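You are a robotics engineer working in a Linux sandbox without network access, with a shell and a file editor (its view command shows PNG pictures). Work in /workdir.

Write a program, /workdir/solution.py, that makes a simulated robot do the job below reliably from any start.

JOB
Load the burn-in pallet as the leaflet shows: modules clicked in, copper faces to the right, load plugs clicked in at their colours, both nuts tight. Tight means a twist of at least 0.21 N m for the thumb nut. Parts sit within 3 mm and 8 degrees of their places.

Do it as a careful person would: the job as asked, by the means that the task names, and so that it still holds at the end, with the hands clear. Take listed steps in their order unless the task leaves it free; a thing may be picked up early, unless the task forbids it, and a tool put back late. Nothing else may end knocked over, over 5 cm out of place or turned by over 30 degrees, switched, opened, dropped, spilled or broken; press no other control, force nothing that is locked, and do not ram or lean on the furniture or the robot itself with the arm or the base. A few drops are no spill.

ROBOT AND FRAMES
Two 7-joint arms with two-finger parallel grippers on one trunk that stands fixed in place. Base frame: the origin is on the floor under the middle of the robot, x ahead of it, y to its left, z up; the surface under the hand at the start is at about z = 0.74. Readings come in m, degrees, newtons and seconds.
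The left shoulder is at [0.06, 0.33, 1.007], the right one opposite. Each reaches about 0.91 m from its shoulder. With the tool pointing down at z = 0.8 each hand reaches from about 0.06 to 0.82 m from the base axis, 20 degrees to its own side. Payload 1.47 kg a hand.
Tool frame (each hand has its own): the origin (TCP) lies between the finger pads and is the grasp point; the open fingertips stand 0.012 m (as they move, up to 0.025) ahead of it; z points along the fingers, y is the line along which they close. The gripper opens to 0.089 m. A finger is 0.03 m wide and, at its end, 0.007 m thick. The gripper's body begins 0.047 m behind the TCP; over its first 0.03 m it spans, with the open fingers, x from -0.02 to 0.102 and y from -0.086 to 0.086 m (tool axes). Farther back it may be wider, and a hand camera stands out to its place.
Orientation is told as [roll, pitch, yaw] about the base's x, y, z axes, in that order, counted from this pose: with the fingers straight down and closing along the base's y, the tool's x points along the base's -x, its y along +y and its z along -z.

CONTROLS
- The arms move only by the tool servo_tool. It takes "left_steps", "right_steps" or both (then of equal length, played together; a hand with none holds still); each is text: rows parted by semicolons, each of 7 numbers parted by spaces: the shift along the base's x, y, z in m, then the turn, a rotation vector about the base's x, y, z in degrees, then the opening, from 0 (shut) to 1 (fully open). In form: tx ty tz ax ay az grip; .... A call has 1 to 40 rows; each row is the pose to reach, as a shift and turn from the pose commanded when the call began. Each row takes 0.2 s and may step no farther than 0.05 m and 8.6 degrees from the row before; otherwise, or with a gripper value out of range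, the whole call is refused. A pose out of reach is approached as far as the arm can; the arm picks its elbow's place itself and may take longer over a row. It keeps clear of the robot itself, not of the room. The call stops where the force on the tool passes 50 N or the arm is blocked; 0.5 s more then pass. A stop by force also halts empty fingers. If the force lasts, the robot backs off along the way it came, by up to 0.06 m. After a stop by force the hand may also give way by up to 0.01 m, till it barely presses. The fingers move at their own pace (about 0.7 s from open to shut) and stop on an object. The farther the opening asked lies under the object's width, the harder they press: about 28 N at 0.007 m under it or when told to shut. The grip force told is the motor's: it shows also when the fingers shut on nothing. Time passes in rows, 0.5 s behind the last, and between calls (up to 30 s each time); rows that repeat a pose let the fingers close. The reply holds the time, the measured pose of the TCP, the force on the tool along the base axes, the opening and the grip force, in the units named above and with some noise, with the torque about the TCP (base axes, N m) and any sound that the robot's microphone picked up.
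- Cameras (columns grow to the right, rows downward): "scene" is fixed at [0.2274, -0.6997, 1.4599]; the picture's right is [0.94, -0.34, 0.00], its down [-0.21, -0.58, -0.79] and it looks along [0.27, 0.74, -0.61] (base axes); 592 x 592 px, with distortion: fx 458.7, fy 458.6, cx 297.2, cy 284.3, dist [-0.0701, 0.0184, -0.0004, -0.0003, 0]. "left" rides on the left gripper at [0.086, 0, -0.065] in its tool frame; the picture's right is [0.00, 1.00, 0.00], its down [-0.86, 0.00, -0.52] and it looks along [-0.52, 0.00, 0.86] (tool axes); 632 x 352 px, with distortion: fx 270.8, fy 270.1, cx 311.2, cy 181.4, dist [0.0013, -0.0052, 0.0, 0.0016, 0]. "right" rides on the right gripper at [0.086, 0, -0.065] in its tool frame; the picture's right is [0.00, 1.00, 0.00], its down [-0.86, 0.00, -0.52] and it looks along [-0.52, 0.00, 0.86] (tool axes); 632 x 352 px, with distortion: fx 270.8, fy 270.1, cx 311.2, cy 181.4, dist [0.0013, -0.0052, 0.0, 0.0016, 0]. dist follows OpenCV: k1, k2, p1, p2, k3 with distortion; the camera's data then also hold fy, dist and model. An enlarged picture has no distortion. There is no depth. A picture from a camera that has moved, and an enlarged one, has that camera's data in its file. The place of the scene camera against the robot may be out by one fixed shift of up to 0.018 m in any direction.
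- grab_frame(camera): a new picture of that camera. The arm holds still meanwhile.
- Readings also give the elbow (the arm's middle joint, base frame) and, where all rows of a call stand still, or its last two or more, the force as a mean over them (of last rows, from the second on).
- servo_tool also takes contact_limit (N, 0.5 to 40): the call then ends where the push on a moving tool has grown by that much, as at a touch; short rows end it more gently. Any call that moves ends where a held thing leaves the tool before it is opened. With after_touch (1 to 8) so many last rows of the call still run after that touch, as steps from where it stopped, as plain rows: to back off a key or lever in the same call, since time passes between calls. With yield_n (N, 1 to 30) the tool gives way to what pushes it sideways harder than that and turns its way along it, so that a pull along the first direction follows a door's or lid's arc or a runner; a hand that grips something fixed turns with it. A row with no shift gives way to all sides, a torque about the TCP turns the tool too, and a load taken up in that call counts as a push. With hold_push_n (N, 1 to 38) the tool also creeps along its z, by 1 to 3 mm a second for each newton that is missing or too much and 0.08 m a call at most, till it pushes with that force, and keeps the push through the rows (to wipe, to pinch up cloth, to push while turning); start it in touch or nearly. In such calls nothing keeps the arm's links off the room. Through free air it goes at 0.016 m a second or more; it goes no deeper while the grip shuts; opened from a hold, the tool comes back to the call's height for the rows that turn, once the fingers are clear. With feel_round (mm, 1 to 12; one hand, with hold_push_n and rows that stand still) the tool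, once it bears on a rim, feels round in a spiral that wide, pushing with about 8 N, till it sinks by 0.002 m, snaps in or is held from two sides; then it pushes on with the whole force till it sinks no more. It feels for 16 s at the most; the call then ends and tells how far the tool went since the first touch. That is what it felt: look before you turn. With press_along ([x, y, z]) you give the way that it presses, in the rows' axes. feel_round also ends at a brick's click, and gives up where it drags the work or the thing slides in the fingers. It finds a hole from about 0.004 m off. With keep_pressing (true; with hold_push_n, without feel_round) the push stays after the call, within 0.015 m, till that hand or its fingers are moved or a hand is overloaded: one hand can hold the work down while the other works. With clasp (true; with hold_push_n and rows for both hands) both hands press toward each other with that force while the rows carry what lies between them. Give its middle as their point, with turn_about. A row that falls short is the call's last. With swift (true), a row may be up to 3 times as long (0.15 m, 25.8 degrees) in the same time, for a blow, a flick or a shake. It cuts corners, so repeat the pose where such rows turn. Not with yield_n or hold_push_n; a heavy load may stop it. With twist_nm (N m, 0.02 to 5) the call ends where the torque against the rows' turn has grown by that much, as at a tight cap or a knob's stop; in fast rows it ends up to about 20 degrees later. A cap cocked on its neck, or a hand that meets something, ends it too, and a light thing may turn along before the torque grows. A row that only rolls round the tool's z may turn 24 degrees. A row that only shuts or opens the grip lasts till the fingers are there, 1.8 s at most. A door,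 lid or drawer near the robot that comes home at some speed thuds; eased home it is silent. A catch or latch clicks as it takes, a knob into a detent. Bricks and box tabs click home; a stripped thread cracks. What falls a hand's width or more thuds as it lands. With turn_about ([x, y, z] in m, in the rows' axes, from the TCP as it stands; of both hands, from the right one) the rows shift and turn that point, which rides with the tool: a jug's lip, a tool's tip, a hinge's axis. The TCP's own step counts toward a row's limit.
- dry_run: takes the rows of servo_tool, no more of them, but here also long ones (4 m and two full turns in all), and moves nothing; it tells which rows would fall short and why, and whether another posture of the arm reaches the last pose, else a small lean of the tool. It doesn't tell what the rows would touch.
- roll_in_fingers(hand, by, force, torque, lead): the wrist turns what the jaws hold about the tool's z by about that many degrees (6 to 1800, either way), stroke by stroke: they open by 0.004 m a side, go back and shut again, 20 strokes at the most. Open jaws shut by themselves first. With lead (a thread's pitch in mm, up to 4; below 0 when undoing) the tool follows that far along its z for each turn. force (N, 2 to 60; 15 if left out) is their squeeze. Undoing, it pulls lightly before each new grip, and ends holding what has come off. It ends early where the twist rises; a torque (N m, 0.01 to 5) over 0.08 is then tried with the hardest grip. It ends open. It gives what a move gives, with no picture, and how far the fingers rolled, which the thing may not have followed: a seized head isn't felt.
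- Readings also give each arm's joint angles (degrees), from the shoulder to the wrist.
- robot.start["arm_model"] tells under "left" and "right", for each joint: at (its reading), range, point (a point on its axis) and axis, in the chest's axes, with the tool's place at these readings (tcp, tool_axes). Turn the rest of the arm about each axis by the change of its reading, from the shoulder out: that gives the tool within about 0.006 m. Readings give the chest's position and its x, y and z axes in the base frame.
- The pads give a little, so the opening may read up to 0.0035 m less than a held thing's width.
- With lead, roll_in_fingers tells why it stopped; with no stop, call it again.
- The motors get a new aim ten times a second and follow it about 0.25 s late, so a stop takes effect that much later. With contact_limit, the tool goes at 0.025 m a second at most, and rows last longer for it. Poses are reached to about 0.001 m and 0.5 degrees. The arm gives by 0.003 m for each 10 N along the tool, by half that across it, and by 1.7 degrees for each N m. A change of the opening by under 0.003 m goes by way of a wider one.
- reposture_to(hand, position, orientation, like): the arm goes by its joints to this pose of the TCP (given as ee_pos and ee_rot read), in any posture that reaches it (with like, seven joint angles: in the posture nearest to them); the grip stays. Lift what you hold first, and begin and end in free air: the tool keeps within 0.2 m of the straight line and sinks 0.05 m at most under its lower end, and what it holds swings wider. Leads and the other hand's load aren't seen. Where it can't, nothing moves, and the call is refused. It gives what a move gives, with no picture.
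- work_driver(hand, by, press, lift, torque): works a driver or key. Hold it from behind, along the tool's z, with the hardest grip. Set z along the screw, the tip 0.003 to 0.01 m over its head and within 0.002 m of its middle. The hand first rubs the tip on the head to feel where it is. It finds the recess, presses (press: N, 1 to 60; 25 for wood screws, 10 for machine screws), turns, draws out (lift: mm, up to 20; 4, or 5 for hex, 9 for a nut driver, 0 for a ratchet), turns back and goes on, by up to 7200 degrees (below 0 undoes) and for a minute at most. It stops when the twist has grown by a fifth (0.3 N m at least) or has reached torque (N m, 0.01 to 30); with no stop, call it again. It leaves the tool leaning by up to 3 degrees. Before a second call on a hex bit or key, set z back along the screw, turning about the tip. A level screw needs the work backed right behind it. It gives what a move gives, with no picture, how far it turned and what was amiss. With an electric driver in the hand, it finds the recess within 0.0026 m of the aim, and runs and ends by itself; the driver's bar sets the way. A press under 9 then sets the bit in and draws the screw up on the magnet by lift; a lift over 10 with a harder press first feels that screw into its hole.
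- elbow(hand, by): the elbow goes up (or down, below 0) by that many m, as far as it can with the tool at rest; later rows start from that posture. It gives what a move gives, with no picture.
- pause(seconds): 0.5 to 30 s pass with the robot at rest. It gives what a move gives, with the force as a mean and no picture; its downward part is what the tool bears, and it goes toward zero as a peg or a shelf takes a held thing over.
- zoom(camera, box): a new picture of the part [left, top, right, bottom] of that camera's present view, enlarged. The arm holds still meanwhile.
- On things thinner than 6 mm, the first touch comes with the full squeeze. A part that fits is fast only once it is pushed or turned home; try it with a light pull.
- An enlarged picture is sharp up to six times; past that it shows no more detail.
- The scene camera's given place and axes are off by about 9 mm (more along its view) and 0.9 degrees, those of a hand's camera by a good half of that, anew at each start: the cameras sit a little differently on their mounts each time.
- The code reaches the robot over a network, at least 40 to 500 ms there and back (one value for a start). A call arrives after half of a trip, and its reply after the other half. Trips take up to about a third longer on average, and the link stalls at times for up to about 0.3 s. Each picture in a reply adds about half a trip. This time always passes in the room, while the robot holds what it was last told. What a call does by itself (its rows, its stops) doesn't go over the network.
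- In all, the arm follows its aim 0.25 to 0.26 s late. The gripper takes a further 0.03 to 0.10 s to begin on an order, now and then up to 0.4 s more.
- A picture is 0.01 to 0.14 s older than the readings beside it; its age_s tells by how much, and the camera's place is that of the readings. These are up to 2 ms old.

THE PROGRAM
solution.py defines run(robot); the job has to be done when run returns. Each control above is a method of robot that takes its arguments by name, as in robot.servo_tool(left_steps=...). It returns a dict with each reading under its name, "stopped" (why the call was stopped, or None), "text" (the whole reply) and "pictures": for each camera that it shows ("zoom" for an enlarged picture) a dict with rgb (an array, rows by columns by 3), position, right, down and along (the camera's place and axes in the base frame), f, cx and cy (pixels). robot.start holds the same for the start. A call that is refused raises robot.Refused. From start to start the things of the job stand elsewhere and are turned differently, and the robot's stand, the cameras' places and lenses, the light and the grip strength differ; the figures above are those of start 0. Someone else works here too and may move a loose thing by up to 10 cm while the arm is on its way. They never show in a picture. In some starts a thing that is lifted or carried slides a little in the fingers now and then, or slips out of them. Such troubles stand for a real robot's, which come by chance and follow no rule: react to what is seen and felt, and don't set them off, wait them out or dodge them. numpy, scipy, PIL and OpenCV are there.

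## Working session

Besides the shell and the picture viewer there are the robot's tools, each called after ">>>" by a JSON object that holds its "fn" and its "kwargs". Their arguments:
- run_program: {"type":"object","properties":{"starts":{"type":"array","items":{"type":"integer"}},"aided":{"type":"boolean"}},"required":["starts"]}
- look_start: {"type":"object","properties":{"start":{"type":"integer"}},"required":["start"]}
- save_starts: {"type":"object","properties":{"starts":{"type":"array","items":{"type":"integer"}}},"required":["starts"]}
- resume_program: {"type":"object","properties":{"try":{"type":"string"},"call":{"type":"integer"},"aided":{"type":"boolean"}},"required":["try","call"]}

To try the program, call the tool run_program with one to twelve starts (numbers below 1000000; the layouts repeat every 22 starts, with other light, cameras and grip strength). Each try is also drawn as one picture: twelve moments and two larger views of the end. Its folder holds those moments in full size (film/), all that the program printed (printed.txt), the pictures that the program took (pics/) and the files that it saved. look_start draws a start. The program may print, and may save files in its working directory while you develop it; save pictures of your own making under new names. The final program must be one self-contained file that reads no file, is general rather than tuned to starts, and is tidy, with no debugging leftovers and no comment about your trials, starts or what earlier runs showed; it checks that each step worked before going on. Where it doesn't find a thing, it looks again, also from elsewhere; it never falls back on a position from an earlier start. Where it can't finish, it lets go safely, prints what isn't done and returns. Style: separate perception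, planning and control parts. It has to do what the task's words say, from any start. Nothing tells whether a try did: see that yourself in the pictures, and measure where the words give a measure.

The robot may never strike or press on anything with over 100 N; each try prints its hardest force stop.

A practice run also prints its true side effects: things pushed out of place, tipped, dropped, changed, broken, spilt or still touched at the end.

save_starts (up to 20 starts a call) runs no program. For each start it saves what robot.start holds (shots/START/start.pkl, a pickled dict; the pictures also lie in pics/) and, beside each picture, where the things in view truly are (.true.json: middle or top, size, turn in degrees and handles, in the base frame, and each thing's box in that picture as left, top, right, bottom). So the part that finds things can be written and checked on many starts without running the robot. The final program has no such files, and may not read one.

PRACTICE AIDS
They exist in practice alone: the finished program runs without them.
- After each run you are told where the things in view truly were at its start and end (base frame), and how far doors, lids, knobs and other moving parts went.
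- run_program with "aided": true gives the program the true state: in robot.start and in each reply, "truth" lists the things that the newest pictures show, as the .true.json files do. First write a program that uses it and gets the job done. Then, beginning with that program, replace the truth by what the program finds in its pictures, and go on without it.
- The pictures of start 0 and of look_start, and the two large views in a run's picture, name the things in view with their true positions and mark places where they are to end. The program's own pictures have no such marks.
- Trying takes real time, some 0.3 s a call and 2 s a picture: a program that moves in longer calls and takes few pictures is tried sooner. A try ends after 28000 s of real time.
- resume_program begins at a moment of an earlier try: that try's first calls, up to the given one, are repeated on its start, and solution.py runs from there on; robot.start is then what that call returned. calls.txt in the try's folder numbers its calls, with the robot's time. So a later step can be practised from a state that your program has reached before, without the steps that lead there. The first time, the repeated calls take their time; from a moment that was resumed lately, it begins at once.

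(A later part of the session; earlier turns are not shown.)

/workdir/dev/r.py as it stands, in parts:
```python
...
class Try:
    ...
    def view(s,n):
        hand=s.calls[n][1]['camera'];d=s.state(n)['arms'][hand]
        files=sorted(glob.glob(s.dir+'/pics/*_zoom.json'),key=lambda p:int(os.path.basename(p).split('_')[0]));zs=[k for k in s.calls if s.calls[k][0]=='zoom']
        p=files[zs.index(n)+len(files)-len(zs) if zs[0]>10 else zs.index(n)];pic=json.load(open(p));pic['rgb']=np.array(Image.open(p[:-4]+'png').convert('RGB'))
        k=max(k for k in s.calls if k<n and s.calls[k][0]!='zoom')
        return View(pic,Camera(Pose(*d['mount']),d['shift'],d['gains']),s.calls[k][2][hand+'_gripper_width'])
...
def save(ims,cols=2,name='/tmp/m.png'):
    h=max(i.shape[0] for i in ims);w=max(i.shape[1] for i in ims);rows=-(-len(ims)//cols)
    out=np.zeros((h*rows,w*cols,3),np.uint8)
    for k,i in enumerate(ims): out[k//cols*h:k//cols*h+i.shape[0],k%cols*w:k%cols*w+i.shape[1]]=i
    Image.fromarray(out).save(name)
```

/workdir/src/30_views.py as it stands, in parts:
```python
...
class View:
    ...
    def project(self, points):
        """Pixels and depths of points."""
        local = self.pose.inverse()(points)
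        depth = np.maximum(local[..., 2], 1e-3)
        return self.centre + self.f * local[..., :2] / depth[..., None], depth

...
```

```bash
cd /workdir; grep -h "== ODD" runs/021_start*/log.txt | cut -c1-170; grep -c "pop\|leant\|crack\|CRASH" runs/021_start*/log.txt; for s in 2 3 7; do echo == $s; awk '/== ODD thumb/{f=1} f' runs/021_start$s/log.txt | grep "ODD\|MISHAP\|take_in\|> run\|confirm thumb\|= hunt" | cut -c1-210 | head -34; done
```

```text
== ODD power module@P(593.9 176.5 739.8 y103.9 t0.0) edge P(304.9 3.0 798.8 y-78.2 t90.0) up [0. 1. 0.]
== ODD power module@P(232.5 -8.4 781.8 y98.7 t0.0)  P(306.5 -199.7 781.8 y26.4 t0.0) up [-0.  0. -1.]
== ODD heat sink@P(772.4 -387.0 739.8 y32.2 t0.0)  P(456.3 248.7 739.8 y178.8 t0.0) up [0. 0. 1.]
== ODD heat sink@P(789.7 -267.8 739.8 y145.1 t0.0)  P(649.9 191.2 739.8 y-97.5 t0.0) up [0. 0. 1.]
== ODD heat sink@P(800.7 -439.5 739.8 y33.2 t0.0) edge P(627.4 6.6 753.8 y177.7 t0.0) up [0. 0. 1.]
== ODD orange load plug@P(745.6 -464.3 747.8 y61.4 t90.0) edge P(326.9 87.3 761.8 y-104.6 t90.0) up [0. 1. 0.]
== ODD white load plug@P(676.9 -258.9 760.8 y-172.7 t0.0) edge P(288.4 -46.8 761.8 y-149.0 t90.0) up [0. 1. 0.]
== ODD sleeve@P(670.1 373.8 739.8 y0.0 t0.0) edge P(404.1 -92.9 753.8 y37.7 t0.0) up [0. 0. 1.]
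== ODD power module@P(421.4 430.4 739.5 y26.4 t0.0)  P(470.9 176.2 784.5 y30.8 t90.0) up [ 0. -1.  0.]
== ODD power module@P(687.1 302.1 739.5 y-88.8 t0.0)  P(384.7 126.2 739.5 y79.6 t0.0) up [0. 0. 1.]
== ODD power module@P(469.7 176.3 784.5 y28.4 t90.0)  P(640.2 296.9 739.5 y-120.5 t0.0) up [0. 0. 1.]
== ODD red load plug@P(645.6 -114.1 747.5 y42.4 t90.0)  P(543.8 -117.5 747.5 y87.4 t90.0) up [0. 1. 0.]
== ODD yellow load plug@P(771.8 -356.1 747.8 y85.4 t90.0)  P(371.5 317.2 747.8 y-65.8 t90.0) up [0. 1. 0.]
== ODD thumb nut@P(500.8 -358.4 739.8 y0.0 t0.0) edge P(549.9 148.2 753.8 y136.9 t0.0) up [0. 0. 1.]
== ODD power module@P(427.0 399.6 739.7 y97.8 t0.0) edge P(641.0 -32.7 798.7 y145.2 t90.0) up [ 0. -1.  0.]
== ODD heat sink@P(688.2 -351.8 739.7 y-21.8 t0.0) edge P(563.1 315.3 774.1 y-67.8 t90.0) up [0. 1. 0.]
== ODD sleeve@P(345.5 431.4 739.7 y0.0 t0.0) edge P(567.7 -47.8 753.7 y-19.9 t0.0) up [0. 0. 1.]
== ODD thumb nut@P(528.9 -276.7 739.7 y0.0 t0.0) edge P(514.4 34.0 768.7 y-26.1 t90.0) up [1. 0. 0.]
== ODD power module@P(527.7 368.2 739.6 y-52.7 t0.0) edge P(599.0 -200.1 798.6 y-121.0 t90.0) up [0. 1. 0.]
== ODD thumb nut@P(541.2 -411.9 739.6 y0.0 t0.0)  P(366.7 178.6 739.6 y25.2 t0.0) up [0. 0. 1.]
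== ODD power module@P(630.0 271.9 739.4 y38.0 t0.0)  P(553.7 162.2 739.4 y19.4 t0.0) up [0. 0. 1.]
== ODD heat sink@P(424.3 -295.7 739.4 y60.7 t0.0) edge P(338.1 -1.1 773.8 y12.7 t90.0) up [0. 1. 0.]
== ODD blue load plug@P(570.2 -311.8 747.4 y28.7 t90.0) edge P(508.0 109.1 761.4 y79.5 t90.0) up [0. 1. 0.]
== ODD white load plug@P(532.5 -162.5 747.4 y-137.3 t90.0) edge P(690.0 -55.1 761.4 y-86.2 t90.0) up [0. 1. 0.]
== ODD sleeve@P(769.4 238.3 739.4 y0.0 t0.0) edge P(688.6 31.4 753.4 y-136.7 t0.0) up [0. 0. 1.]
runs/021_start1/log.txt:0
runs/021_start12/log.txt:0
runs/021_start2/log.txt:0
runs/021_start3/log.txt:0
runs/021_start5/log.txt:0
runs/021_start7/log.txt:0
== 2
== ODD thumb nut@P(500.8 -358.4 739.8 y0.0 t0.0) edge P(549.9 148.2 753.8 y136.9 t0.0) up [0. 0. 1.]
> run thumb nut@P(500.8 -358.4 739.8 y0.0 t0.0) Carry(carry right w30 c0.6 Stop(P(497.0 -357.3 771.9 y165.0 t10.0) o46) Stop(P(546.1 147.0 785.9 y-163.1 t10.0) o46)) None
  = confirm thumb nut True views 1 match 0.79 d[ 0.2 -0.5  0. ] r[0. 0. 0.]  cpu0.1
  = hunt  thumb nut at [549.9 148.2 762.8] reach 0.17 views 3 -> 0.61 thumb nut@P(579.0 27.2 822.5 y59.0 t68.6)  cpu10.8
  = hunt  thumb nut at [578.5  35.5 819.2] reach 0.04 views 5 -> 0.46 thumb nut@P(574.0 58.9 820.7 y-9.6 t76.6)  cpu18.0
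> run thumb nut@P(739.8 314.8 739.8 y0.0 t0.0) Carry(carry left w30 c5.9 Stop(P(738.1 315.3 771.3 y165.0 t10.0) o46) Stop(P(420.8 37.2 771.3 y135.0 t10.0) o46)) 150
  = confirm thumb nut True views 1 match 0.84 d[ 0.3 -0.   0. ] r[0. 0. 0.]  cpu0.1
> run thumb nut@P(422.0 36.0 739.8 y-45.0 t0.0) Carry(fit right w30 c0.4 Stop(P(422.0 36.0 770.0 y-135.0 t0.0) o46) Stop(P(612.5 -174.0 870.3 y-164.7 t0.0) o46)) 150
  = confirm thumb nut True views 1 match 0.78 d[ 0.5 -0.   0. ] r[0. 0. 0.]  cpu0.1
  = hunt  thumb nut at [ 250.  -250.   739.8] reach 0.10 views 3 -> 0.74 thumb nut@P(163.7 -306.4 769.1 y65.0 t45.4)  cpu6.0
  = hunt  thumb nut at [250.  -50.  739.8] reach 0.10 views 3 -> 0.66 thumb nut@P(209.7 35.0 764.3 y-51.3 t46.3)  cpu4.3
  = hunt  thumb nut at [250.  150.  739.8] reach 0.10 views 2 -> 0.64 thumb nut@P(160.2 51.9 765.3 y-166.8 t45.8)  cpu3.7
  = hunt  thumb nut at [250.  350.  739.8] reach 0.10 views 3 -> 0.67 thumb nut@P(159.1 322.9 763.6 y130.8 t45.9)  cpu4.6
  = hunt  thumb nut at [250.  550.  739.8] reach 0.10 views 2 -> 0.34 thumb nut@P(257.3 600.6 759.0 y11.9 t69.1)  cpu3.6
  = hunt  thumb nut at [ 450.  -650.   739.8] reach 0.10 views 2 -> 0.87 thumb nut@P(532.9 -655.3 754.8 y-2.7 t90.0)  cpu4.0
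  = hunt  thumb nut at [ 450.  -450.   739.8] reach 0.10 views 3 -> 0.00 None None cpu0.6
  = hunt  thumb nut at [ 450.  -250.   739.8] reach 0.10 views 4 -> 0.47 thumb nut@P(525.2 -190.8 768.9 y-74.3 t77.2)  cpu5.6
  = hunt  thumb nut at [450.  -50.  739.8] reach 0.10 views 4 -> 0.58 thumb nut@P(497.6 -80.6 766.9 y-144.5 t89.5)  cpu6.0
  = hunt  thumb nut at [450.  150.  739.8] reach 0.10 views 4 -> 0.62 thumb nut@P(520.9 57.1 790.4 y65.4 t81.3)  cpu5.6
  = hunt  thumb nut at [450.  350.  739.8] reach 0.10 views 4 -> 0.00 None None cpu0.8
  = hunt  thumb nut at [450.  550.  739.8] reach 0.10 views 3 -> 0.44 thumb nut@P(394.4 600.7 758.9 y14.3 t67.8)  cpu3.6
  = hunt  thumb nut at [ 650.  -650.   739.8] reach 0.10 views 2 -> 0.69 thumb nut@P(717.6 -667.7 754.8 y5.3 t90.0)  cpu3.4
  = hunt  thumb nut at [ 650.  -450.   739.8] reach 0.10 views 3 -> 0.49 thumb nut@P(673.0 -374.5 770.8 y-5.6 t53.1)  cpu4.3
  = hunt  thumb nut at [ 650.  -250.   739.8] reach 0.10 views 4 -> 0.63 thumb nut@P(580.4 -157.9 793.2 y168.2 t48.0)  cpu5.2
  = hunt  thumb nut at [650.  -50.  739.8] reach 0.10 views 4 -> 0.53 thumb nut@P(648.8 -25.0 817.4 y44.6 t78.9)  cpu6.3
  = hunt  thumb nut at [650.  150.  739.8] reach 0.10 views 4 -> 0.74 thumb nut@P(552.4 167.9 762.2 y-40.3 t50.9)  cpu7.4
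  = hunt  thumb nut at [650.  350.  739.8] reach 0.10 views 4 -> 0.00 None None cpu1.1
  = hunt  thumb nut at [650.  550.  739.8] reach 0.10 views 4 -> 0.68 thumb nut@P(640.6 571.8 749.6 y34.7 t70.0)  cpu6.1
  = hunt  thumb nut at [ 850.  -450.   739.8] reach 0.10 views 2 -> 0.00 None None cpu0.5
  = hunt  thumb nut at [ 850.  -250.   739.8] reach 0.10 views 2 -> 0.77 thumb nut@P(861.7 -163.6 852.2 y-110.6 t65.2)  cpu3.6
  = hunt  thumb nut at [850.  350.  739.8] reach 0.10 views 2 -> 0.23 thumb nut@P(946.2 264.5 754.8 y116.0 t90.0)  cpu3.7
  = hunt  thumb nut at [850.  550.  739.8] reach 0.10 views 2 -> 0.00 None None cpu0.4
  = hunt  thumb nut at [ 523.9 -654.9  754.8] reach 0.04 views 5 -> 0.65 thumb nut@P(506.6 -660.4 754.8 y172.9 t90.0)  cpu7.5
  = take_in thumb nut@P(506.6 -660.4 754.8 y172.9 t90.0) seated False cpu0.8
== 3
== ODD thumb nut@P(528.9 -276.7 739.7 y0.0 t0.0) edge P(514.4 34.0 768.7 y-26.1 t90.0) up [1. 0. 0.]
> run thumb nut@P(528.9 -276.7 739.7 y0.0 t0.0) Carry(carry left w30 c3.8 Stop(P(516.8 -264.6 771.1 y135.0 t60.0) o46) Stop(P(486.2 47.8 785.8 y-26.1 t30.0) o46)) None
  = confirm thumb nut True views 1 match 0.87 d[-0.3  0.2  0. ] r[0. 0. 0.]  cpu0.0
  = hunt  thumb nut at [506.4  38.  768.7] reach 0.17 views 3 -> 0.65 thumb nut@P(586.4 11.1 812.8 y-169.5 t89.3)  cpu6.1
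  = hunt  thumb nut at [586.2  20.1 812.9] reach 0.04 views 5 -> 0.46 thumb nut@P(584.0 70.8 821.6 y-117.8 t71.6)  cpu7.4
  = hunt  thumb nut at [ 250.  -250.   739.7] reach 0.10 views 3 -> 0.59 thumb nut@P(197.2 -292.2 765.0 y-127.0 t48.5)  cpu4.6
  = hunt  thumb nut at [250.  -50.  739.7] reach 0.10 views 3 -> 0.66 thumb nut@P(191.6 40.3 744.9 y20.0 t45.5)  cpu5.1
  = hunt  thumb nut at [250.  150.  739.7] reach 0.10 views 2 -> 0.64 thumb nut@P(158.3 175.0 762.3 y-1.2 t45.0)  cpu3.7
  = hunt  thumb nut at [250.  350.  739.7] reach 0.10 views 2 -> 0.65 thumb nut@P(194.0 317.9 762.0 y174.3 t48.3)  cpu4.2
  = hunt  thumb nut at [250.  550.  739.7] reach 0.10 views 2 -> 0.66 thumb nut@P(195.1 629.9 763.3 y-138.3 t48.1)  cpu3.5
  = hunt  thumb nut at [ 450.  -650.   739.7] reach 0.10 views 2 -> 0.81 thumb nut@P(545.5 -714.7 761.1 y140.4 t49.6)  cpu3.7
  = hunt  thumb nut at [ 450.  -450.   739.7] reach 0.10 views 3 -> 0.82 thumb nut@P(533.2 -502.1 754.7 y-0.8 t90.0)  cpu4.3
  = hunt  thumb nut at [ 450.  -250.   739.7] reach 0.10 views 4 -> 0.00 None None cpu3.4
  = hunt  thumb nut at [450.  -50.  739.7] reach 0.10 views 4 -> 0.49 thumb nut@P(473.1 40.0 757.7 y-50.1 t0.0)  cpu26.5
  = hunt  thumb nut at [450.  150.  739.7] reach 0.10 views 4 -> 0.50 thumb nut@P(531.1 99.3 770.6 y-11.0 t83.3)  cpu23.3
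  = hunt  thumb nut at [450.  350.  739.7] reach 0.10 views 4 -> 0.83 thumb nut@P(539.3 234.4 754.7 y-2.2 t90.0)  cpu7.8
  = hunt  thumb nut at [450.  550.  739.7] reach 0.10 views 4 -> 0.00 None None cpu1.0
  = hunt  thumb nut at [450.  750.  739.7] reach 0.10 views 2 -> 0.72 thumb nut@P(487.4 744.3 762.4 y-103.2 t51.5)  cpu4.4
  = hunt  thumb nut at [ 650.  -650.   739.7] reach 0.10 views 2 -> 0.74 thumb nut@P(578.2 -631.4 749.9 y-7.7 t56.5)  cpu4.9
  = hunt  thumb nut at [ 650.  -450.   739.7] reach 0.10 views 3 -> 0.73 thumb nut@P(588.4 -505.2 750.7 y78.4 t80.8)  cpu6.9
  = hunt  thumb nut at [ 650.  -250.   739.7] reach 0.10 views 4 -> 0.41 thumb nut@P(693.4 -233.6 772.5 y-74.5 t69.3)  cpu8.6
  = hunt  thumb nut at [650.  -50.  739.7] reach 0.10 views 4 -> 0.51 thumb nut@P(658.1 31.8 811.0 y-18.1 t77.3)  cpu8.8
  = hunt  thumb nut at [650.  150.  739.7] reach 0.10 views 4 -> 0.64 thumb nut@P(660.5 165.3 820.6 y103.8 t77.5)  cpu8.4
  = hunt  thumb nut at [650.  350.  739.7] reach 0.10 views 4 -> 0.43 thumb nut@P(665.4 225.7 832.1 y5.7 t90.0)  cpu8.7
  = hunt  thumb nut at [650.  550.  739.7] reach 0.10 views 4 -> 0.00 None None cpu1.1
  = hunt  thumb nut at [650.  750.  739.7] reach 0.10 views 2 -> 0.29 thumb nut@P(680.3 851.6 743.2 y135.6 t30.0)  cpu4.4
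  = hunt  thumb nut at [ 850.  -450.   739.7] reach 0.10 views 2 -> 0.37 thumb nut@P(810.3 -520.6 761.8 y-39.8 t85.7)  cpu3.9
  = hunt  thumb nut at [ 850.  -250.   739.7] reach 0.10 views 2 -> 0.00 None None cpu0.5
  = hunt  thumb nut at [850.  350.  739.7] reach 0.10 views 2 -> 0.69 thumb nut@P(827.6 268.3 821.6 y110.1 t67.9)  cpu4.3
  = hunt  thumb nut at [850.  550.  739.7] reach 0.10 views 2 -> 0.00 None None cpu0.6
  = hunt  thumb nut at [530.3 234.8 754.7] reach 0.04 views 5 -> 0.42 thumb nut@P(553.8 228.5 811.4 y-124.1 t81.1)  cpu10.4
  = hunt  thumb nut at [ 524.2 -501.9  754.7] reach 0.04 views 5 -> 0.68 thumb nut@P(506.7 -510.7 754.7 y176.8 t90.0)  cpu7.0
  = take_in thumb nut@P(506.7 -510.7 754.7 y176.8 t90.0) seated False cpu0.8
  = hunt  thumb nut at [ 515.7 -511.2  754.7] reach 0.17 views 3 -> 0.54 thumb nut@P(563.8 -512.4 754.7 y-177.5 t90.0)  cpu4.4
== 7
```

```bash
cd /workdir; cat src/35_hunt.py src/32_fit.py
```

```text
# =============================================================================
# Perception: finding a part that has landed in any pose
# =============================================================================

SIGHTS = unit([point for point in grid(range(-4, 5), repeat=3) if np.abs(point).max() == 4])
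QUARTER_TURNS = Rotation.create_group("O").as_matrix()
FIRST_TRIALS = 24000
EDGE_BINS = 16
# How far from its place an edge still counts (px), the poses kept, the changes tried on each, and their size (mm).
HUNT_ROUNDS = ((9, 400, 16, 6), (9, 300, 16, 5), (8, 200, 20, 4), (7, 160, 24, 4), (6, 140, 24, 3), (5, 120, 24, 3),
               (4, 80, 32, 2.5), (4, 60, 32, 2), (3, 50, 40, 1.5), (3, 40, 40, 1), (2, 32, 40, 1), (2, 32, 40, 0.6))


def thinned(values, count):
    return values[np.linspace(0, len(values) - 1, count).astype(int)]


@lru_cache
def aspects_of(kind):
    """What shows of a part along each line of sight: edge points, tangents, spots (about its middle) and their tones."""
    aspects = []
    for eye in kind.middle + SIGHTS * (0.2 + 2 * kind.shape.radius):
        points, tangents, _, _, faint = kind.shape.edges_from(eye)
        spots, tones = kind.shape.spots_from(eye)
        if not len(spots):
            spots, tones = kind.middle[None], kind.shape.tones[:1]
        aspects.append((thinned(points[~faint] - kind.middle, 40), thinned(tangents[~faint], 40), thinned(spots - kind.middle, 12),
                        np.searchsorted(np.unique(kind.shape.tones), thinned(tones, 12))))
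    return [np.array(column) for column in zip(*aspects)]


def distances_to(masks, shown):
    """For each pixel the distance to each of some masks; not a number where the view shows nothing."""
    distances = np.dstack([cv2.distanceTransform(np.uint8(~(mask & shown)), cv2.DIST_L2, 3) for mask in masks])
    return np.where(shown[..., None], distances, np.nan)


class Hunt:
    """Tries a great many poses of a part on some views, and improves the best of them round by round.

    The part has to lie between two reliefs: clear of the lower one, and in touch with the upper one.
    Poses are kept as arrays of rotations and middles.
    """

    def __init__(self, kind, colour, views, lower, upper, floor):
        self.kind, self.views, self.reliefs, self.floor = kind, views, (lower, upper), floor
        self.random, self.to_tones, self.to_edges = np.random.default_rng(0), [], []
        bins = np.exp(2j * np.pi * np.arange(EDGE_BINS) / EDGE_BINS)
        for view in views:
            shown, hsv = np.pad(~view.fingers[2:-2, 2:-2], 2), view.hsv
            self.to_tones.append(distances_to([has_tone(hsv, own_tone(tone, colour)) for tone in np.unique(kind.shape.tones)], shown))
            edges, directions = view.edge_pixels, edge_directions(view.smooth)
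            self.to_edges.append(distances_to([edges & (np.abs(np.angle(directions / way)) < 0.6) for way in bins], shown))

    def tinted_points(self, chart):
        """Points over a chart, clear of the known things, that have the part's colours from all sides."""
        places = chart.points().reshape(-1, 2)
        points = np.vstack([np.insert(places, 2, self.floor + height, axis=1) for height in np.arange(0.005, 0.13, 0.006)])
        lower, upper = (FINE_CHART.lookup(relief, points) + self.floor for relief in self.reliefs)
        points = points[(points[:, 2] > lower + 0.002) & (points[:, 2] < upper + 0.05)]
        distances = np.array([view.lookup(to_tones.min(axis=2), points) for view, to_tones in zip(self.views, self.to_tones)])
        return points[(distances < 1).sum(axis=0) - 2 * (distances >= 1).sum(axis=0) >= 2]

    def scores(self, R, middles, reach):
        """How near the edges and colours of each pose lie to those of the views."""
        total, turned = 0.0, R.transpose(0, 2, 1)
        for view, to_edges, to_tones in zip(self.views, self.to_edges, self.to_tones):
            sights = (np.einsum("kij,ki->kj", R, view.pose.p - middles) @ SIGHTS.T).argmax(axis=1)
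            points, tangents, spots, tones = (column[sights] for column in aspects_of(self.kind))
            points, spots = points @ turned + middles[:, None], spots @ turned + middles[:, None]
            bins = np.int32(np.round(np.angle(view.across(points, tangents @ turned)) / np.pi * EDGE_BINS)) % EDGE_BINS
            for distances in (to_edges[(*view.cells(points), bins)], to_tones[(*view.cells(spots), tones)]):
                total += np.nan_to_num(np.maximum(1 - distances / reach, 0), nan=0.5).mean(axis=1)
        return total

    def grounded(self, R, middles):
        """The middles of poses, raised or lowered until the part lies between the reliefs."""
        outline = thinned(self.kind.shape.edges[:, :3], 40) - self.kind.middle
        points = np.vstack([outline, outline[::4] / 3]) @ R.transpose(0, 2, 1) + middles[:, None]
        least, most = ((FINE_CHART.lookup(relief, points) + self.floor - points[..., 2]).max(axis=1) for relief in self.reliefs)
        return middles + np.clip(0.0, least - MM, most + MM)[:, None] * Z_AXIS

    def changed(self, R, middles, size):
        """Each pose after a random change: a shift, and a turn about the vertical, any turn, or a quarter turn."""
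        count, radii = len(R), np.linalg.norm(np.cross(self.kind.corners[:, None] - self.kind.middle, np.eye(3)), axis=2).max(axis=0)
        turns = self.random.normal(size=(count, 3)) * size / radii
        way = self.random.random(count)[:, None]
        turns = np.where(way < 0.35, R[:, 2] * self.random.normal(size=(count, 1)) * size / radii.max(), turns)
        quarters = np.where(way[..., None] > 0.85, self.random.choice(QUARTER_TURNS, count), np.eye(3))
        R = R @ Rotation.from_rotvec(turns).as_matrix() @ quarters
        return R, self.grounded(R, middles + self.random.normal(size=(count, 3)) * size * 0.7)

    def best(self, scores, middles, count):
        """The best poses, with room left for those at other places."""
        order = np.argsort(-scores)
        places = np.unique(np.round(middles[order, :2] / 0.04), axis=0, return_inverse=True)[1].ravel()
        ranks = np.zeros(len(order))
        for place in range(places.max() + 1):
            ranks[places == place] = np.arange((places == place).sum())
        return order[ranks < count / 4][:count]

    def likely_poses(self, chart):
        seeds = self.tinted_points(chart)
        if not len(seeds):
            return []
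        yaws = Rotation.from_rotvec(np.outer(self.random.uniform(0, 2 * np.pi, FIRST_TRIALS // 2), Z_AXIS)).as_matrix()
        R = np.vstack([yaws @ self.random.choice(self.kind.rests, len(yaws)), Rotation.random(len(yaws), self.random).as_matrix()])
        middles = self.grounded(R, self.random.choice(seeds, len(R)) + self.random.normal(size=(len(R), 3)) * 0.003)
        scores = self.scores(R, middles, HUNT_ROUNDS[0][0])
        for reach, count, changes, size in HUNT_ROUNDS:
            kept = self.best(scores, middles, count)
            trials = self.changed(np.repeat(R[kept], changes, axis=0), np.repeat(middles[kept], changes, axis=0), size * MM)
            trials[0][::changes], trials[1][::changes] = R[kept], middles[kept]
            scores = self.scores(*trials, reach)
            kept = scores.reshape(-1, changes).argmax(axis=1) + np.arange(0, len(scores), changes)
            R, middles, scores = trials[0][kept], trials[1][kept], scores[kept]
        return [Pose(middles[k] - R[k] @ self.kind.middle, R[k]) for k in self.best(scores, middles, 16)]


def fit_freely(kind, pose, views, covers):
    """The nearby pose, turned and shifted in any way, that best fits the pictures."""
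    spin = 0 if kind.is_round else 4
    return fit_shape(kind.shape, pose, views, slack((0.003,) * 3, (4, 4, spin), pose.R), (3, 2, 1.5, 1, 1), covers)
# =============================================================================
# Perception: fitting shapes to edges
# =============================================================================

EDGE_STEP = 0.5
GAMMA = 1.8


def slack(shift, degrees, axes=np.eye(3)):
    """How far a pose may be off along and about three axes, as six twists."""
    return np.diag(np.hstack([shift, np.radians(degrees)])) @ np.kron(np.eye(2), axes.T)


class EdgeScan:
    """The edges that a picture shows on short lines across the edges of a shape.

    Each row belongs to one visible point of the shape: where on its line edges peak (offsets, m) and
    how clearly (weights), and how the point moves along the line with a twist of shape or camera.
    """

    def __init__(self, shape, pose, view, reach, covers):
        camera = view.pose
        points, tangents, across, contrast, faint = shape.edges_from(pose.inverse()(camera.p))
        seen = view.sees(pose(points), covers)
        self.count = seen.sum()
        if not self.count:
            return
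        points, self.faint = pose(points[seen]), faint[seen]
        normals = unit(np.cross(tangents[seen] @ pose.R.T, points - camera.p))
        normals *= np.where(dot(normals, across[seen] @ pose.R.T) < 0, -1.0, 1.0)[:, None]
        self.motion = np.hstack([normals, np.cross(points - pose.p, normals),
                                 -normals @ camera.R, -np.cross(points - camera.p, normals) @ camera.R])
        pixels, depth = view.project(points)
        in_picture = normals @ camera.R[:, :2]
        self.pixel = depth / view.f * np.linalg.norm(in_picture, axis=1)
        self.noise = np.hypot(0.6 * self.pixel, 0.4 * MM)
        self.reach = np.maximum(reach, 1.6 * self.pixel)
        self._find_peaks(view, pixels, unit(in_picture), contrast[seen, None])

    def _find_peaks(self, view, pixels, normals, contrast):
        half = int(np.median(self.reach / self.pixel) / EDGE_STEP) + 6
        steps = EDGE_STEP * np.arange(-half, half + 1)
        lines, sideways = pixels[:, None] + steps[:, None] * normals[:, None], normals[:, None, ::-1] * (-1, 1)
        profile = sum(np.float32(view.sample(view.rgb, lines + k * sideways)) for k in (-1, 0, 1)) / 3
        slopes = ndimage.gaussian_filter1d([profile ** GAMMA, profile], 0.8 / EDGE_STEP, axis=2, order=1) / EDGE_STEP
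        light, clearness = np.where(contrast != 0, np.maximum(contrast * slopes.mean(axis=3), 0), np.sqrt(dot(slopes, slopes) / 3))
        before, here, after, clearness = light[:, :-2], light[:, 1:-1], light[:, 2:], clearness[:, 1:-1]
        between = np.clip(0.5 * (before - after) / np.minimum(before - 2 * here + after, -1e-6), -1, 1)
        self.offsets = (steps[1:-1] + EDGE_STEP * between) * self.pixel[:, None]
        self.weights = ((here > before) & (here >= after)) * clearness ** 2 / (clearness ** 2 + WEAK_EDGE ** 2)

    def nearest(self, spread):
        """For each point the offset and weight of the clearest edge, allowing for its distance."""
        merit = self.weights * np.exp(-0.5 * (self.offsets / spread[:, None]) ** 2)
        best = (np.arange(self.count), merit.argmax(axis=1))
        return self.offsets[best], self.weights[best], merit[best]

    def votes(self, twists):
        """How many points would lie on an edge after each twist of the shape."""
        spread = self.noise / self.pixel / EDGE_STEP
        field = ndimage.gaussian_filter1d(self.weights, np.median(spread), axis=1) * np.median(spread)
        steps = (self.motion[:, :6] / (self.pixel[:, None] * EDGE_STEP)) @ twists.T + field.shape[1] / 2
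        return np.take_along_axis(field, np.clip(steps.astype(int), 0, field.shape[1] - 1), axis=1).sum(axis=0)


def scan_edges(shape, pose, views, reach, covers):
    return [scan for scan in (EdgeScan(shape, pose, view, reach, covers) for view in views) if scan.count]


def search_shape(shape, pose, views, freedom, covers=(), count=1):
    """Try every pose within a freedom of up to three ways, in steps of about 1 mm; returns the best few peaks."""
    ways = freedom[freedom.any(axis=1)]
    travel = np.linalg.norm(ways[:, :3], axis=1) + np.linalg.norm(ways[:, 3:], axis=1) * shape.radius
    ticks = [np.linspace(-1, 1, 2 * min(int(t / MM), 10) + 3) for t in travel]
    shares = np.stack(np.meshgrid(*ticks, indexing="ij"), axis=-1).reshape(-1, len(ticks))
    scans = scan_edges(shape, pose, views, np.linalg.norm(travel), covers)
    votes = (1e-3 + sum(scan.votes(shares @ ways) for scan in scans)) * (1 - 0.02 * dot(shares, shares))
    highest = ndimage.maximum_filter(votes.reshape([len(tick) for tick in ticks]), 3).ravel()
    peaks = np.flatnonzero((votes == highest) & (votes > 0.8 * votes.max()))
    return [pose.nudged(shares[peak] @ ways) for peak in peaks[np.argsort(-votes[peaks])[:count]]]


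def fit_shape(shape, pose, views, freedom, reaches=(2, 1.5, 1), covers=(), mount_freedom=None):
    """Move a shape until its edges lie on those of the pictures, looking less far (mm) at each pass.

    With a mount freedom, the mount of the views' camera is corrected as well.
    """
    twists = np.zeros((12, 12))
    twists[:6, :6], twists[6:, 6:] = freedom, 0 if mount_freedom is None else mount_freedom
    moved = np.zeros(12)
    for reach in np.array(reaches) * MM:
        scans = scan_edges(shape, pose, views, reach, covers)
        if not scans:
            break
        error, weight, _ = np.hstack([scan.nearest(0.7 * scan.reach) for scan in scans])
        noise, scale = np.hstack([(scan.noise, 0.3 * scan.reach) for scan in scans])
        jacobian, step = np.vstack([scan.motion for scan in scans]) @ twists.T, np.zeros(12)
        for _ in range(6):
            weighted = jacobian.T * (weight / noise ** 2 / (1 + ((error - jacobian @ step) / scale) ** 2))
            step = np.linalg.solve(weighted @ jacobian + np.eye(12), weighted @ error - moved)
        moved += step
        pose = pose.nudged((step @ twists)[:6])
        if mount_freedom is not None:
            views[0].camera.mount = views[0].camera.mount * Pose().nudged((step @ twists)[6:])
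    return pose


def edge_support(shape, pose, views, covers=()):
    """The share of a shape's visible edges that the pictures bear out."""
    hits = [scan.nearest(scan.noise)[2][~scan.faint] for scan in scan_edges(shape, pose, views, 1.0 * MM, covers)]
    return sum(map(np.sum, hits)) / max(sum(map(len, hits)), 20)


def tone_support(shape, pose, views, covers=(), colour=""):
    """The share of a shape's visible spots that have their colour."""
    good, total = 1.0, 1.0
    for view in views:
        points, tones = shape.spots_from(pose.inverse()(view.pose.p))
        seen = view.sees(pose(points), covers)
        if seen.any():
            hsv, tones = view.colours_at(pose(points[seen])), tones[seen]
            good += sum(has_tone(hsv[tones == tone], own_tone(tone, colour)).sum() for tone in set(tones))
            total += seen.sum()
    return good / total
```

```bash
cd /workdir; cat src/20_shapes.py; sed -n 1,168p src/30_views.py
```

```text
# =============================================================================
# Models: how things look, and the room they take
# =============================================================================

BRIGHTER, DARKER = 1, -1


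class Shape:
    """What a thing looks like: solid boxes, points along its edges, and spots of known colour.

    Sizes are given in mm and kept in m. Each edge point has a tangent, a direction across the
    edge, the normals of the two faces that meet there, a rounding radius, and a contrast: whether
    it gets brighter or darker across the edge, or 0 if that depends on the light. Faint edges help
    a fit where they show, and are not missed where they don't.
    """

    def __init__(self, spacing):
        self.spacing, self.creases = spacing, True
        self.edges, self.solids, self.spots, self.tones = [], [], [], []

    def _add(self, points, tangents, across, face_a, face_b, contrast, radius=0.0, faint=False):
        n = len(points)
        vectors = [np.broadcast_to(v, (n, 3)) for v in (np.asarray(points) * MM, tangents, across, face_a, face_b)]
        self.edges.append(np.hstack(vectors + [np.tile((contrast, radius * MM, faint), (n, 1))]))

    def line(self, a, b, across, face_a, face_b=None, contrast=0, radius=0.0):
        a, b = np.array(a, float), np.array(b, float)
        n = max(1, round(np.linalg.norm(b - a) / self.spacing))
        points = a + np.outer((np.arange(n) + 0.5) / n, b - a)
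        self._add(points, unit(b - a), across, face_a, face_a if face_b is None else face_b, contrast, radius)

    def trace(self, points, tangents, across, face):
        self._add(points, tangents, across, face, face, 0)

    def rectangle(self, centre, half_x, half_y, contrast=0):
        """The outline of a patch that faces up."""
        u, v = half_x * X_AXIS, half_y * Y_AXIS
        for out, along in ((u, v), (-u, v), (v, u), (-v, u)):
            self.line(centre + out - along, centre + out + along, unit(out), Z_AXIS, contrast=contrast)

    def circle(self, centre, radius, face=Z_AXIS, contrast=0, rim=False, faint=False):
        """A level disc or hole, or with rim the edge of a cylinder's end."""
        out = ring(max(8, int(2 * np.pi * radius / self.spacing)))
        self._add(centre + radius * out, np.cross(face, out), out, face, out if rim else face, contrast, faint=faint)

    def rod(self, x, y, low, high, radius, contrast=0):
        """The two outlines of an upright cylinder's side."""
        for side in (1, -1):
            self.line((x, y, low), (x, y, high), np.zeros(3), np.zeros(3), contrast=contrast, radius=side * radius)

    def solid(self, a, b):
        self.solids.append((np.minimum(a, b) * MM + 0.15 * MM, np.maximum(a, b) * MM - 0.15 * MM))

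    def round_solid(self, radius, low, high):
        for x, y, _ in ring(16)[1:4] * radius:
            self.solid((-x, -y, low), (x, y, high))

    def box(self, low, high, radius, creases=True):
        """A solid box with rounded edges; without creases they show only as outlines."""
        self.creases = creases
        self.solid(np.add(low, 0.6 * radius), np.subtract(high, 0.6 * radius))
        ends = np.array([np.add(low, radius), np.subtract(high, radius)], float)
        for (i, j), side_i, side_j in itertools.product(((0, 1), (1, 2), (2, 0)), (0, 1), (0, 1)):
            face_i, face_j = np.eye(3)[i] * (2 * side_i - 1), np.eye(3)[j] * (2 * side_j - 1)
            a, b = ends.copy()
            a[i] = b[i] = ends[side_i, i]
            a[j] = b[j] = ends[side_j, j]
            self.line(a, b, unit(face_i + face_j), face_i, face_j, radius=radius)

    def paint(self, tone, faces, points):
        points = np.array(list(points), float)
        self.spots.append(np.hstack([points * MM, np.broadcast_to(faces, points.shape)]))
        self.tones += [tone] * len(points)

    def finish(self):
        self.edges, self.spots = np.vstack(self.edges), np.vstack(self.spots or [np.zeros((0, 6))])
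        self.solids, self.tones = np.array(self.solids), np.array(self.tones)
        self.radius = np.linalg.norm(self.edges[:, :3], axis=1).max(initial=0.0)
        return self

    def edges_from(self, eye):
        """The edge points that an eye (in the shape's frame) sees: points, tangents, across, contrast, faint."""
        points, tangents, across, face_a, face_b = np.split(self.edges[:, :15], 5, axis=1)
        contrast, radius, faint = self.edges[:, 15:].T
        sight = unit(eye - points)
        a, b = dot(sight, face_a), dot(sight, face_b)
        is_rod, is_crease = ~face_a.any(axis=1), (np.minimum(a, b) > 0) & (dot(face_a, face_b) < 0.5) & (contrast == 0)
        outline = unit(np.cross(tangents, sight))
        outline *= np.sign(np.where(is_rod, radius, dot(outline, across)))[:, None]
        across = np.where(((radius != 0) & ~is_crease)[:, None], outline, across)
        points = points + np.abs(radius)[:, None] * across
        keep = (is_rod | (np.maximum(a, b) > 0.15)) & (np.abs(dot(sight, tangents)) < 0.96)
        keep &= ~is_crease | (self.creases & (np.minimum(a, b) > 0.15))
        keep[keep] = ~hidden_by_boxes(points[keep], eye, self.solids)
        return points[keep], tangents[keep], across[keep], contrast[keep], (is_crease | (faint > 0))[keep]

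    def spots_from(self, eye):
        """The coloured spots that an eye sees well, and their tones."""
        points, faces = np.split(self.spots, 2, axis=1)
        keep = (dot(unit(eye - points), faces) > 0.25) & ~hidden_by_boxes(points, eye, self.solids)
        return points[keep], self.tones[keep]
# =============================================================================
# Perception: pictures
# =============================================================================

NOMINAL_CAMERA = Pose((0.08625, 0.0, -0.0641), [(0, -0.8558, -0.5173), (1, 0, 0), (0, -0.5173, 0.8558)])
BENCH_TINT = np.array([0.84, 1.0, 1.14])
WEAK_EDGE = 3.0

# Ranges of hue (degrees), saturation, and brightness against the picture's median.
TONES = {
    "black": ((-20, 340), (0.0, 1.0), (0.0, 0.38)),
    "dull": ((-20, 340), (0.0, 0.45), (0.0, 0.75)),
    "white": ((-20, 340), (0.0, 0.13), (0.8, 9.0)),
    "grey": ((-20, 340), (0.0, 0.17), (0.35, 9.0)),
    "bench": ((180, 235), (0.12, 0.42), (0.4, 9.0)),
    "copper": ((8, 40), (0.3, 1.0), (0.2, 2.2)),
    "green": ((115, 175), (0.35, 1.0), (0.25, 9.0)),
    "blue": ((205, 240), (0.48, 1.0), (0.15, 9.0)),
    "red": ((-20, 10), (0.35, 1.0), (0.18, 9.0)),
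    "orange": ((10, 35), (0.4, 1.0), (0.22, 9.0)),
    "yellow": ((35, 70), (0.4, 1.0), (0.22, 9.0)),
}
MIXED_TONES = {"plug": (*COLOURS, "grey"), "metal": ("grey", "black", "dull")}


def own_tone(tone, colour):
    """The tone of a spot on a part, where the colour of a plug may be known."""
    return tone if tone != "plug" or not colour else "grey" if colour == "white" else colour


def has_tone(hsv, tone):
    if tone in MIXED_TONES:
        return np.any([has_tone(hsv, part) for part in MIXED_TONES[tone]], axis=0)
    low, high = np.transpose(TONES[tone])
    return ((hsv >= low) & (hsv <= high)).all(axis=-1)


def edge_directions(image):
    """The direction across edges, from rows toward columns, as complex numbers of twice the angle; near 1 at clear edges."""
    down, across = cv2.Sobel(image, -1, 0, 1, scale=1 / 8), cv2.Sobel(image, -1, 1, 0, scale=1 / 8)
    dd, aa, da = (cv2.transform(product, np.ones((1, 3))) for product in (down * down, across * across, down * across))
    return (dd - aa + 2j * da) / (dd + aa + 3 * (2 * WEAK_EDGE) ** 2)


@dataclass
class Camera:
    """What has been learned about a hand's camera: its mount, its arm's offset, its colour cast."""
    mount: Pose = field(default_factory=Pose)
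    shift: np.ndarray = field(default_factory=lambda: np.zeros(3))
    gains: np.ndarray = field(default_factory=lambda: np.ones(3))


class View:
    """One undistorted picture from a hand's camera."""

    def __init__(self, picture, camera, width):
        self.rgb, self.camera, self.width = picture["rgb"], camera, width
        self.f, self.centre = picture["f"], np.array([picture["cx"], picture["cy"]])
        self.size = np.array(self.rgb.shape[1::-1])
        u, _, v = np.linalg.svd(np.column_stack([picture[axis] for axis in ("right", "down", "along")]))
        self.told = Pose(picture["position"], u @ v)

    @property
    def pose(self):
        return self.told.shifted(self.camera.shift) * self.camera.mount

    @property
    def tool(self):
        return self.told.shifted(self.camera.shift) * NOMINAL_CAMERA.inverse()

    @cached_property
    def level(self):
        return max(np.median(self.rgb[..., 1][self.clear]), 1.0)

    def project(self, points):
        """Pixels and depths of points."""
        local = self.pose.inverse()(points)
        depth = np.maximum(local[..., 2], 1e-3)
        return self.centre + self.f * local[..., :2] / depth[..., None], depth

    def lift(self, pixels, height):
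        """The points at a height that pixels show."""
        rays = np.insert((pixels - self.centre) / self.f, 2, 1.0, axis=-1) @ self.pose.R.T
        return self.pose.p + rays * ((height - self.pose.p[2]) / np.minimum(rays[..., 2:], -0.05))

    def sees(self, points, covers=()):
        """Which points lie in the picture, hidden neither by the fingers nor by the covers (pose, boxes)."""
        pixels, _ = self.project(points)
        seen = ((pixels > 3) & (pixels < self.size - 4)).all(axis=1)
        for pose, boxes in ((self.tool, finger_boxes(self.width)), *covers):
            inverse = pose.inverse()
            seen[seen] = ~hidden_by_boxes(inverse(points[seen]), inverse(self.pose.p), boxes)
        return seen

    def sample(self, image, pixels):
        return cv2.remap(image, np.float32(pixels), None, cv2.INTER_LINEAR, borderMode=cv2.BORDER_REPLICATE)

    def balanced(self, rgb):
        """Colours of this picture as hue, saturation and brightness, free of cast and exposure."""
        gains = self.camera.gains
        hsv = cv2.cvtColor(np.float32(np.minimum(rgb * gains, 255 * gains.min()) / self.level), cv2.COLOR_RGB2HSV)
        hsv[..., 0] = (hsv[..., 0] + 20) % 360 - 20
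        return hsv

    @property
    def smooth(self):
        return cv2.GaussianBlur(np.float32(self.rgb), None, 0.7)

    @property
    def hsv(self):
        return self.balanced(cv2.GaussianBlur(self.rgb, None, 1.0))

    @property
    def edge_pixels(self):
        return cv2.Canny(np.uint8(self.smooth), 20, 40, L2gradient=True) > 0

    def cells(self, points):
        """The rows and columns where points show; beyond the picture, those of its border."""
        columns, rows = np.moveaxis(np.int32(np.clip(self.project(points)[0] + 0.5, 0, self.size - 1)), -1, 0)
        return rows, columns

    def lookup(self, values, points):
        return values[self.cells(points)]

    def across(self, points, tangents):
        """The direction across edges through some points, from rows toward columns, as complex numbers."""
        normals = np.cross(tangents, points - self.pose.p) @ self.pose.R[:, :2]
        return normals[..., 1] + 1j * normals[..., 0] + 1e-9

    def edge_agreement(self, directions, points, tangents):
        """How well an image of edge directions agrees with edges through some points, from -1 to 1."""
        across = self.across(points, tangents)
        return (self.lookup(directions, points) * across.conj() / across).real

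    def colours_at(self, points):
        return self.balanced(self.sample(self.rgb, self.project(points)[0][None]))[0]

    def outline(self, corners):
        """A mask of the convex hull of some points."""
        hull = cv2.convexHull(np.int32(np.clip(self.project(corners)[0], -9999, 9999)))
        return cv2.fillConvexPoly(np.zeros(self.rgb.shape[:2], np.uint8), hull, 1) > 0

    @property
    def fingers(self):
        return np.any([self.outline(self.tool(corners_of(low - 0.002, high + 0.002))) for low, high in finger_boxes(self.width)], axis=0)

    @cached_property
    def clear(self):
        """A mask of the pixels that look down past the fingers."""
        across, down = ((np.arange(count) - centre) / self.f for count, centre in zip(self.size, self.centre))
        rise = self.pose.R[2]
        return (rise[0] * across + rise[1] * down[:, None] + rise[2] < -0.2) & ~self.fingers


def balance_white(views):
    """Learn a camera's colour cast from pictures that show mostly bench."""
    pixels = np.vstack([view.rgb[view.clear][::17] for view in views]) + 1.0
    tints = pixels / pixels[:, 1:2]
    tint = np.median(tints, axis=0)
    for _ in range(3):
        tint = np.median(tints[np.abs(tints - tint).max(axis=1) < 0.06], axis=0)
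    views[0].camera.gains = BENCH_TINT / tint


def viewing_pose(target, distance, yaw, tilt):
    """The tool pose from which the camera faces a point."""
    camera = Pose(R=tool_rotation(yaw, tilt)) * NOMINAL_CAMERA
    return Pose(target - distance * camera.R[:, 2] - camera.p, tool_rotation(yaw, tilt))
```

```bash
cd /workdir/dev; for s in 2 3; do awk '/== ODD thumb/{f=1} f' ../runs/021_start$s/log.txt | grep "zoom\|take_in\|look_round\|MISHAP" | head -42 | awk '{printf "%s ", ($1 ~ /^#/) ? $1 : "[" $2 " " $3 "]"}'; echo; done; cat > v5.py <<'E'
from r import *
def crop(v,p,half=45,z=3):
    (x,y),_=v.project(np.array(p)); 
    if not(0<=x<632 and 0<=y<352): return np.zeros((2*half*z,2*half*z,3),np.uint8)
    im=cv2.copyMakeBorder(v.rgb,half,half,half,half,cv2.BORDER_CONSTANT); x,y=int(x),int(y)
    return cv2.resize(im[y:y+2*half,x:x+2*half],None,fx=z,fy=z,interpolation=cv2.INTER_CUBIC)
if __name__=='__main__':
    T=Try(sys.argv[1]); ns=eval(sys.argv[2])
    if len(sys.argv)>3: save([crop(T.view(n),eval(sys.argv[3])) for n in ns],min(len(ns),5))
    else: save([T.view(n).rgb for n in ns],2)
E
```

```text
#412 #415 #419 [look_round [549.9] #426 #428 #430 [look_round [578.5] #432 #434 #436 #439 #442 #446 #454 #457 #460 #468 #472 #474 #476 #478 #480 #482 #486 #488 #490 #492 #494 #496 [look_round [] #498 #501 #503 [take_in thumb] #506 [MISHAP the] [look_round [] #508 #510 #515 #518 
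#499 #502 #507 [look_round [506.4] #513 #515 #517 [look_round [586.2] #522 #524 #526 #528 #530 #532 #534 #536 #538 #542 #544 #546 #548 #550 #552 [look_round [530.3] #556 #558 #560 [look_round [] #564 #566 #568 [take_in thumb] [look_round [] #570 #572 #574 [look_round [] #576 #578 #580 #584 #586 
```

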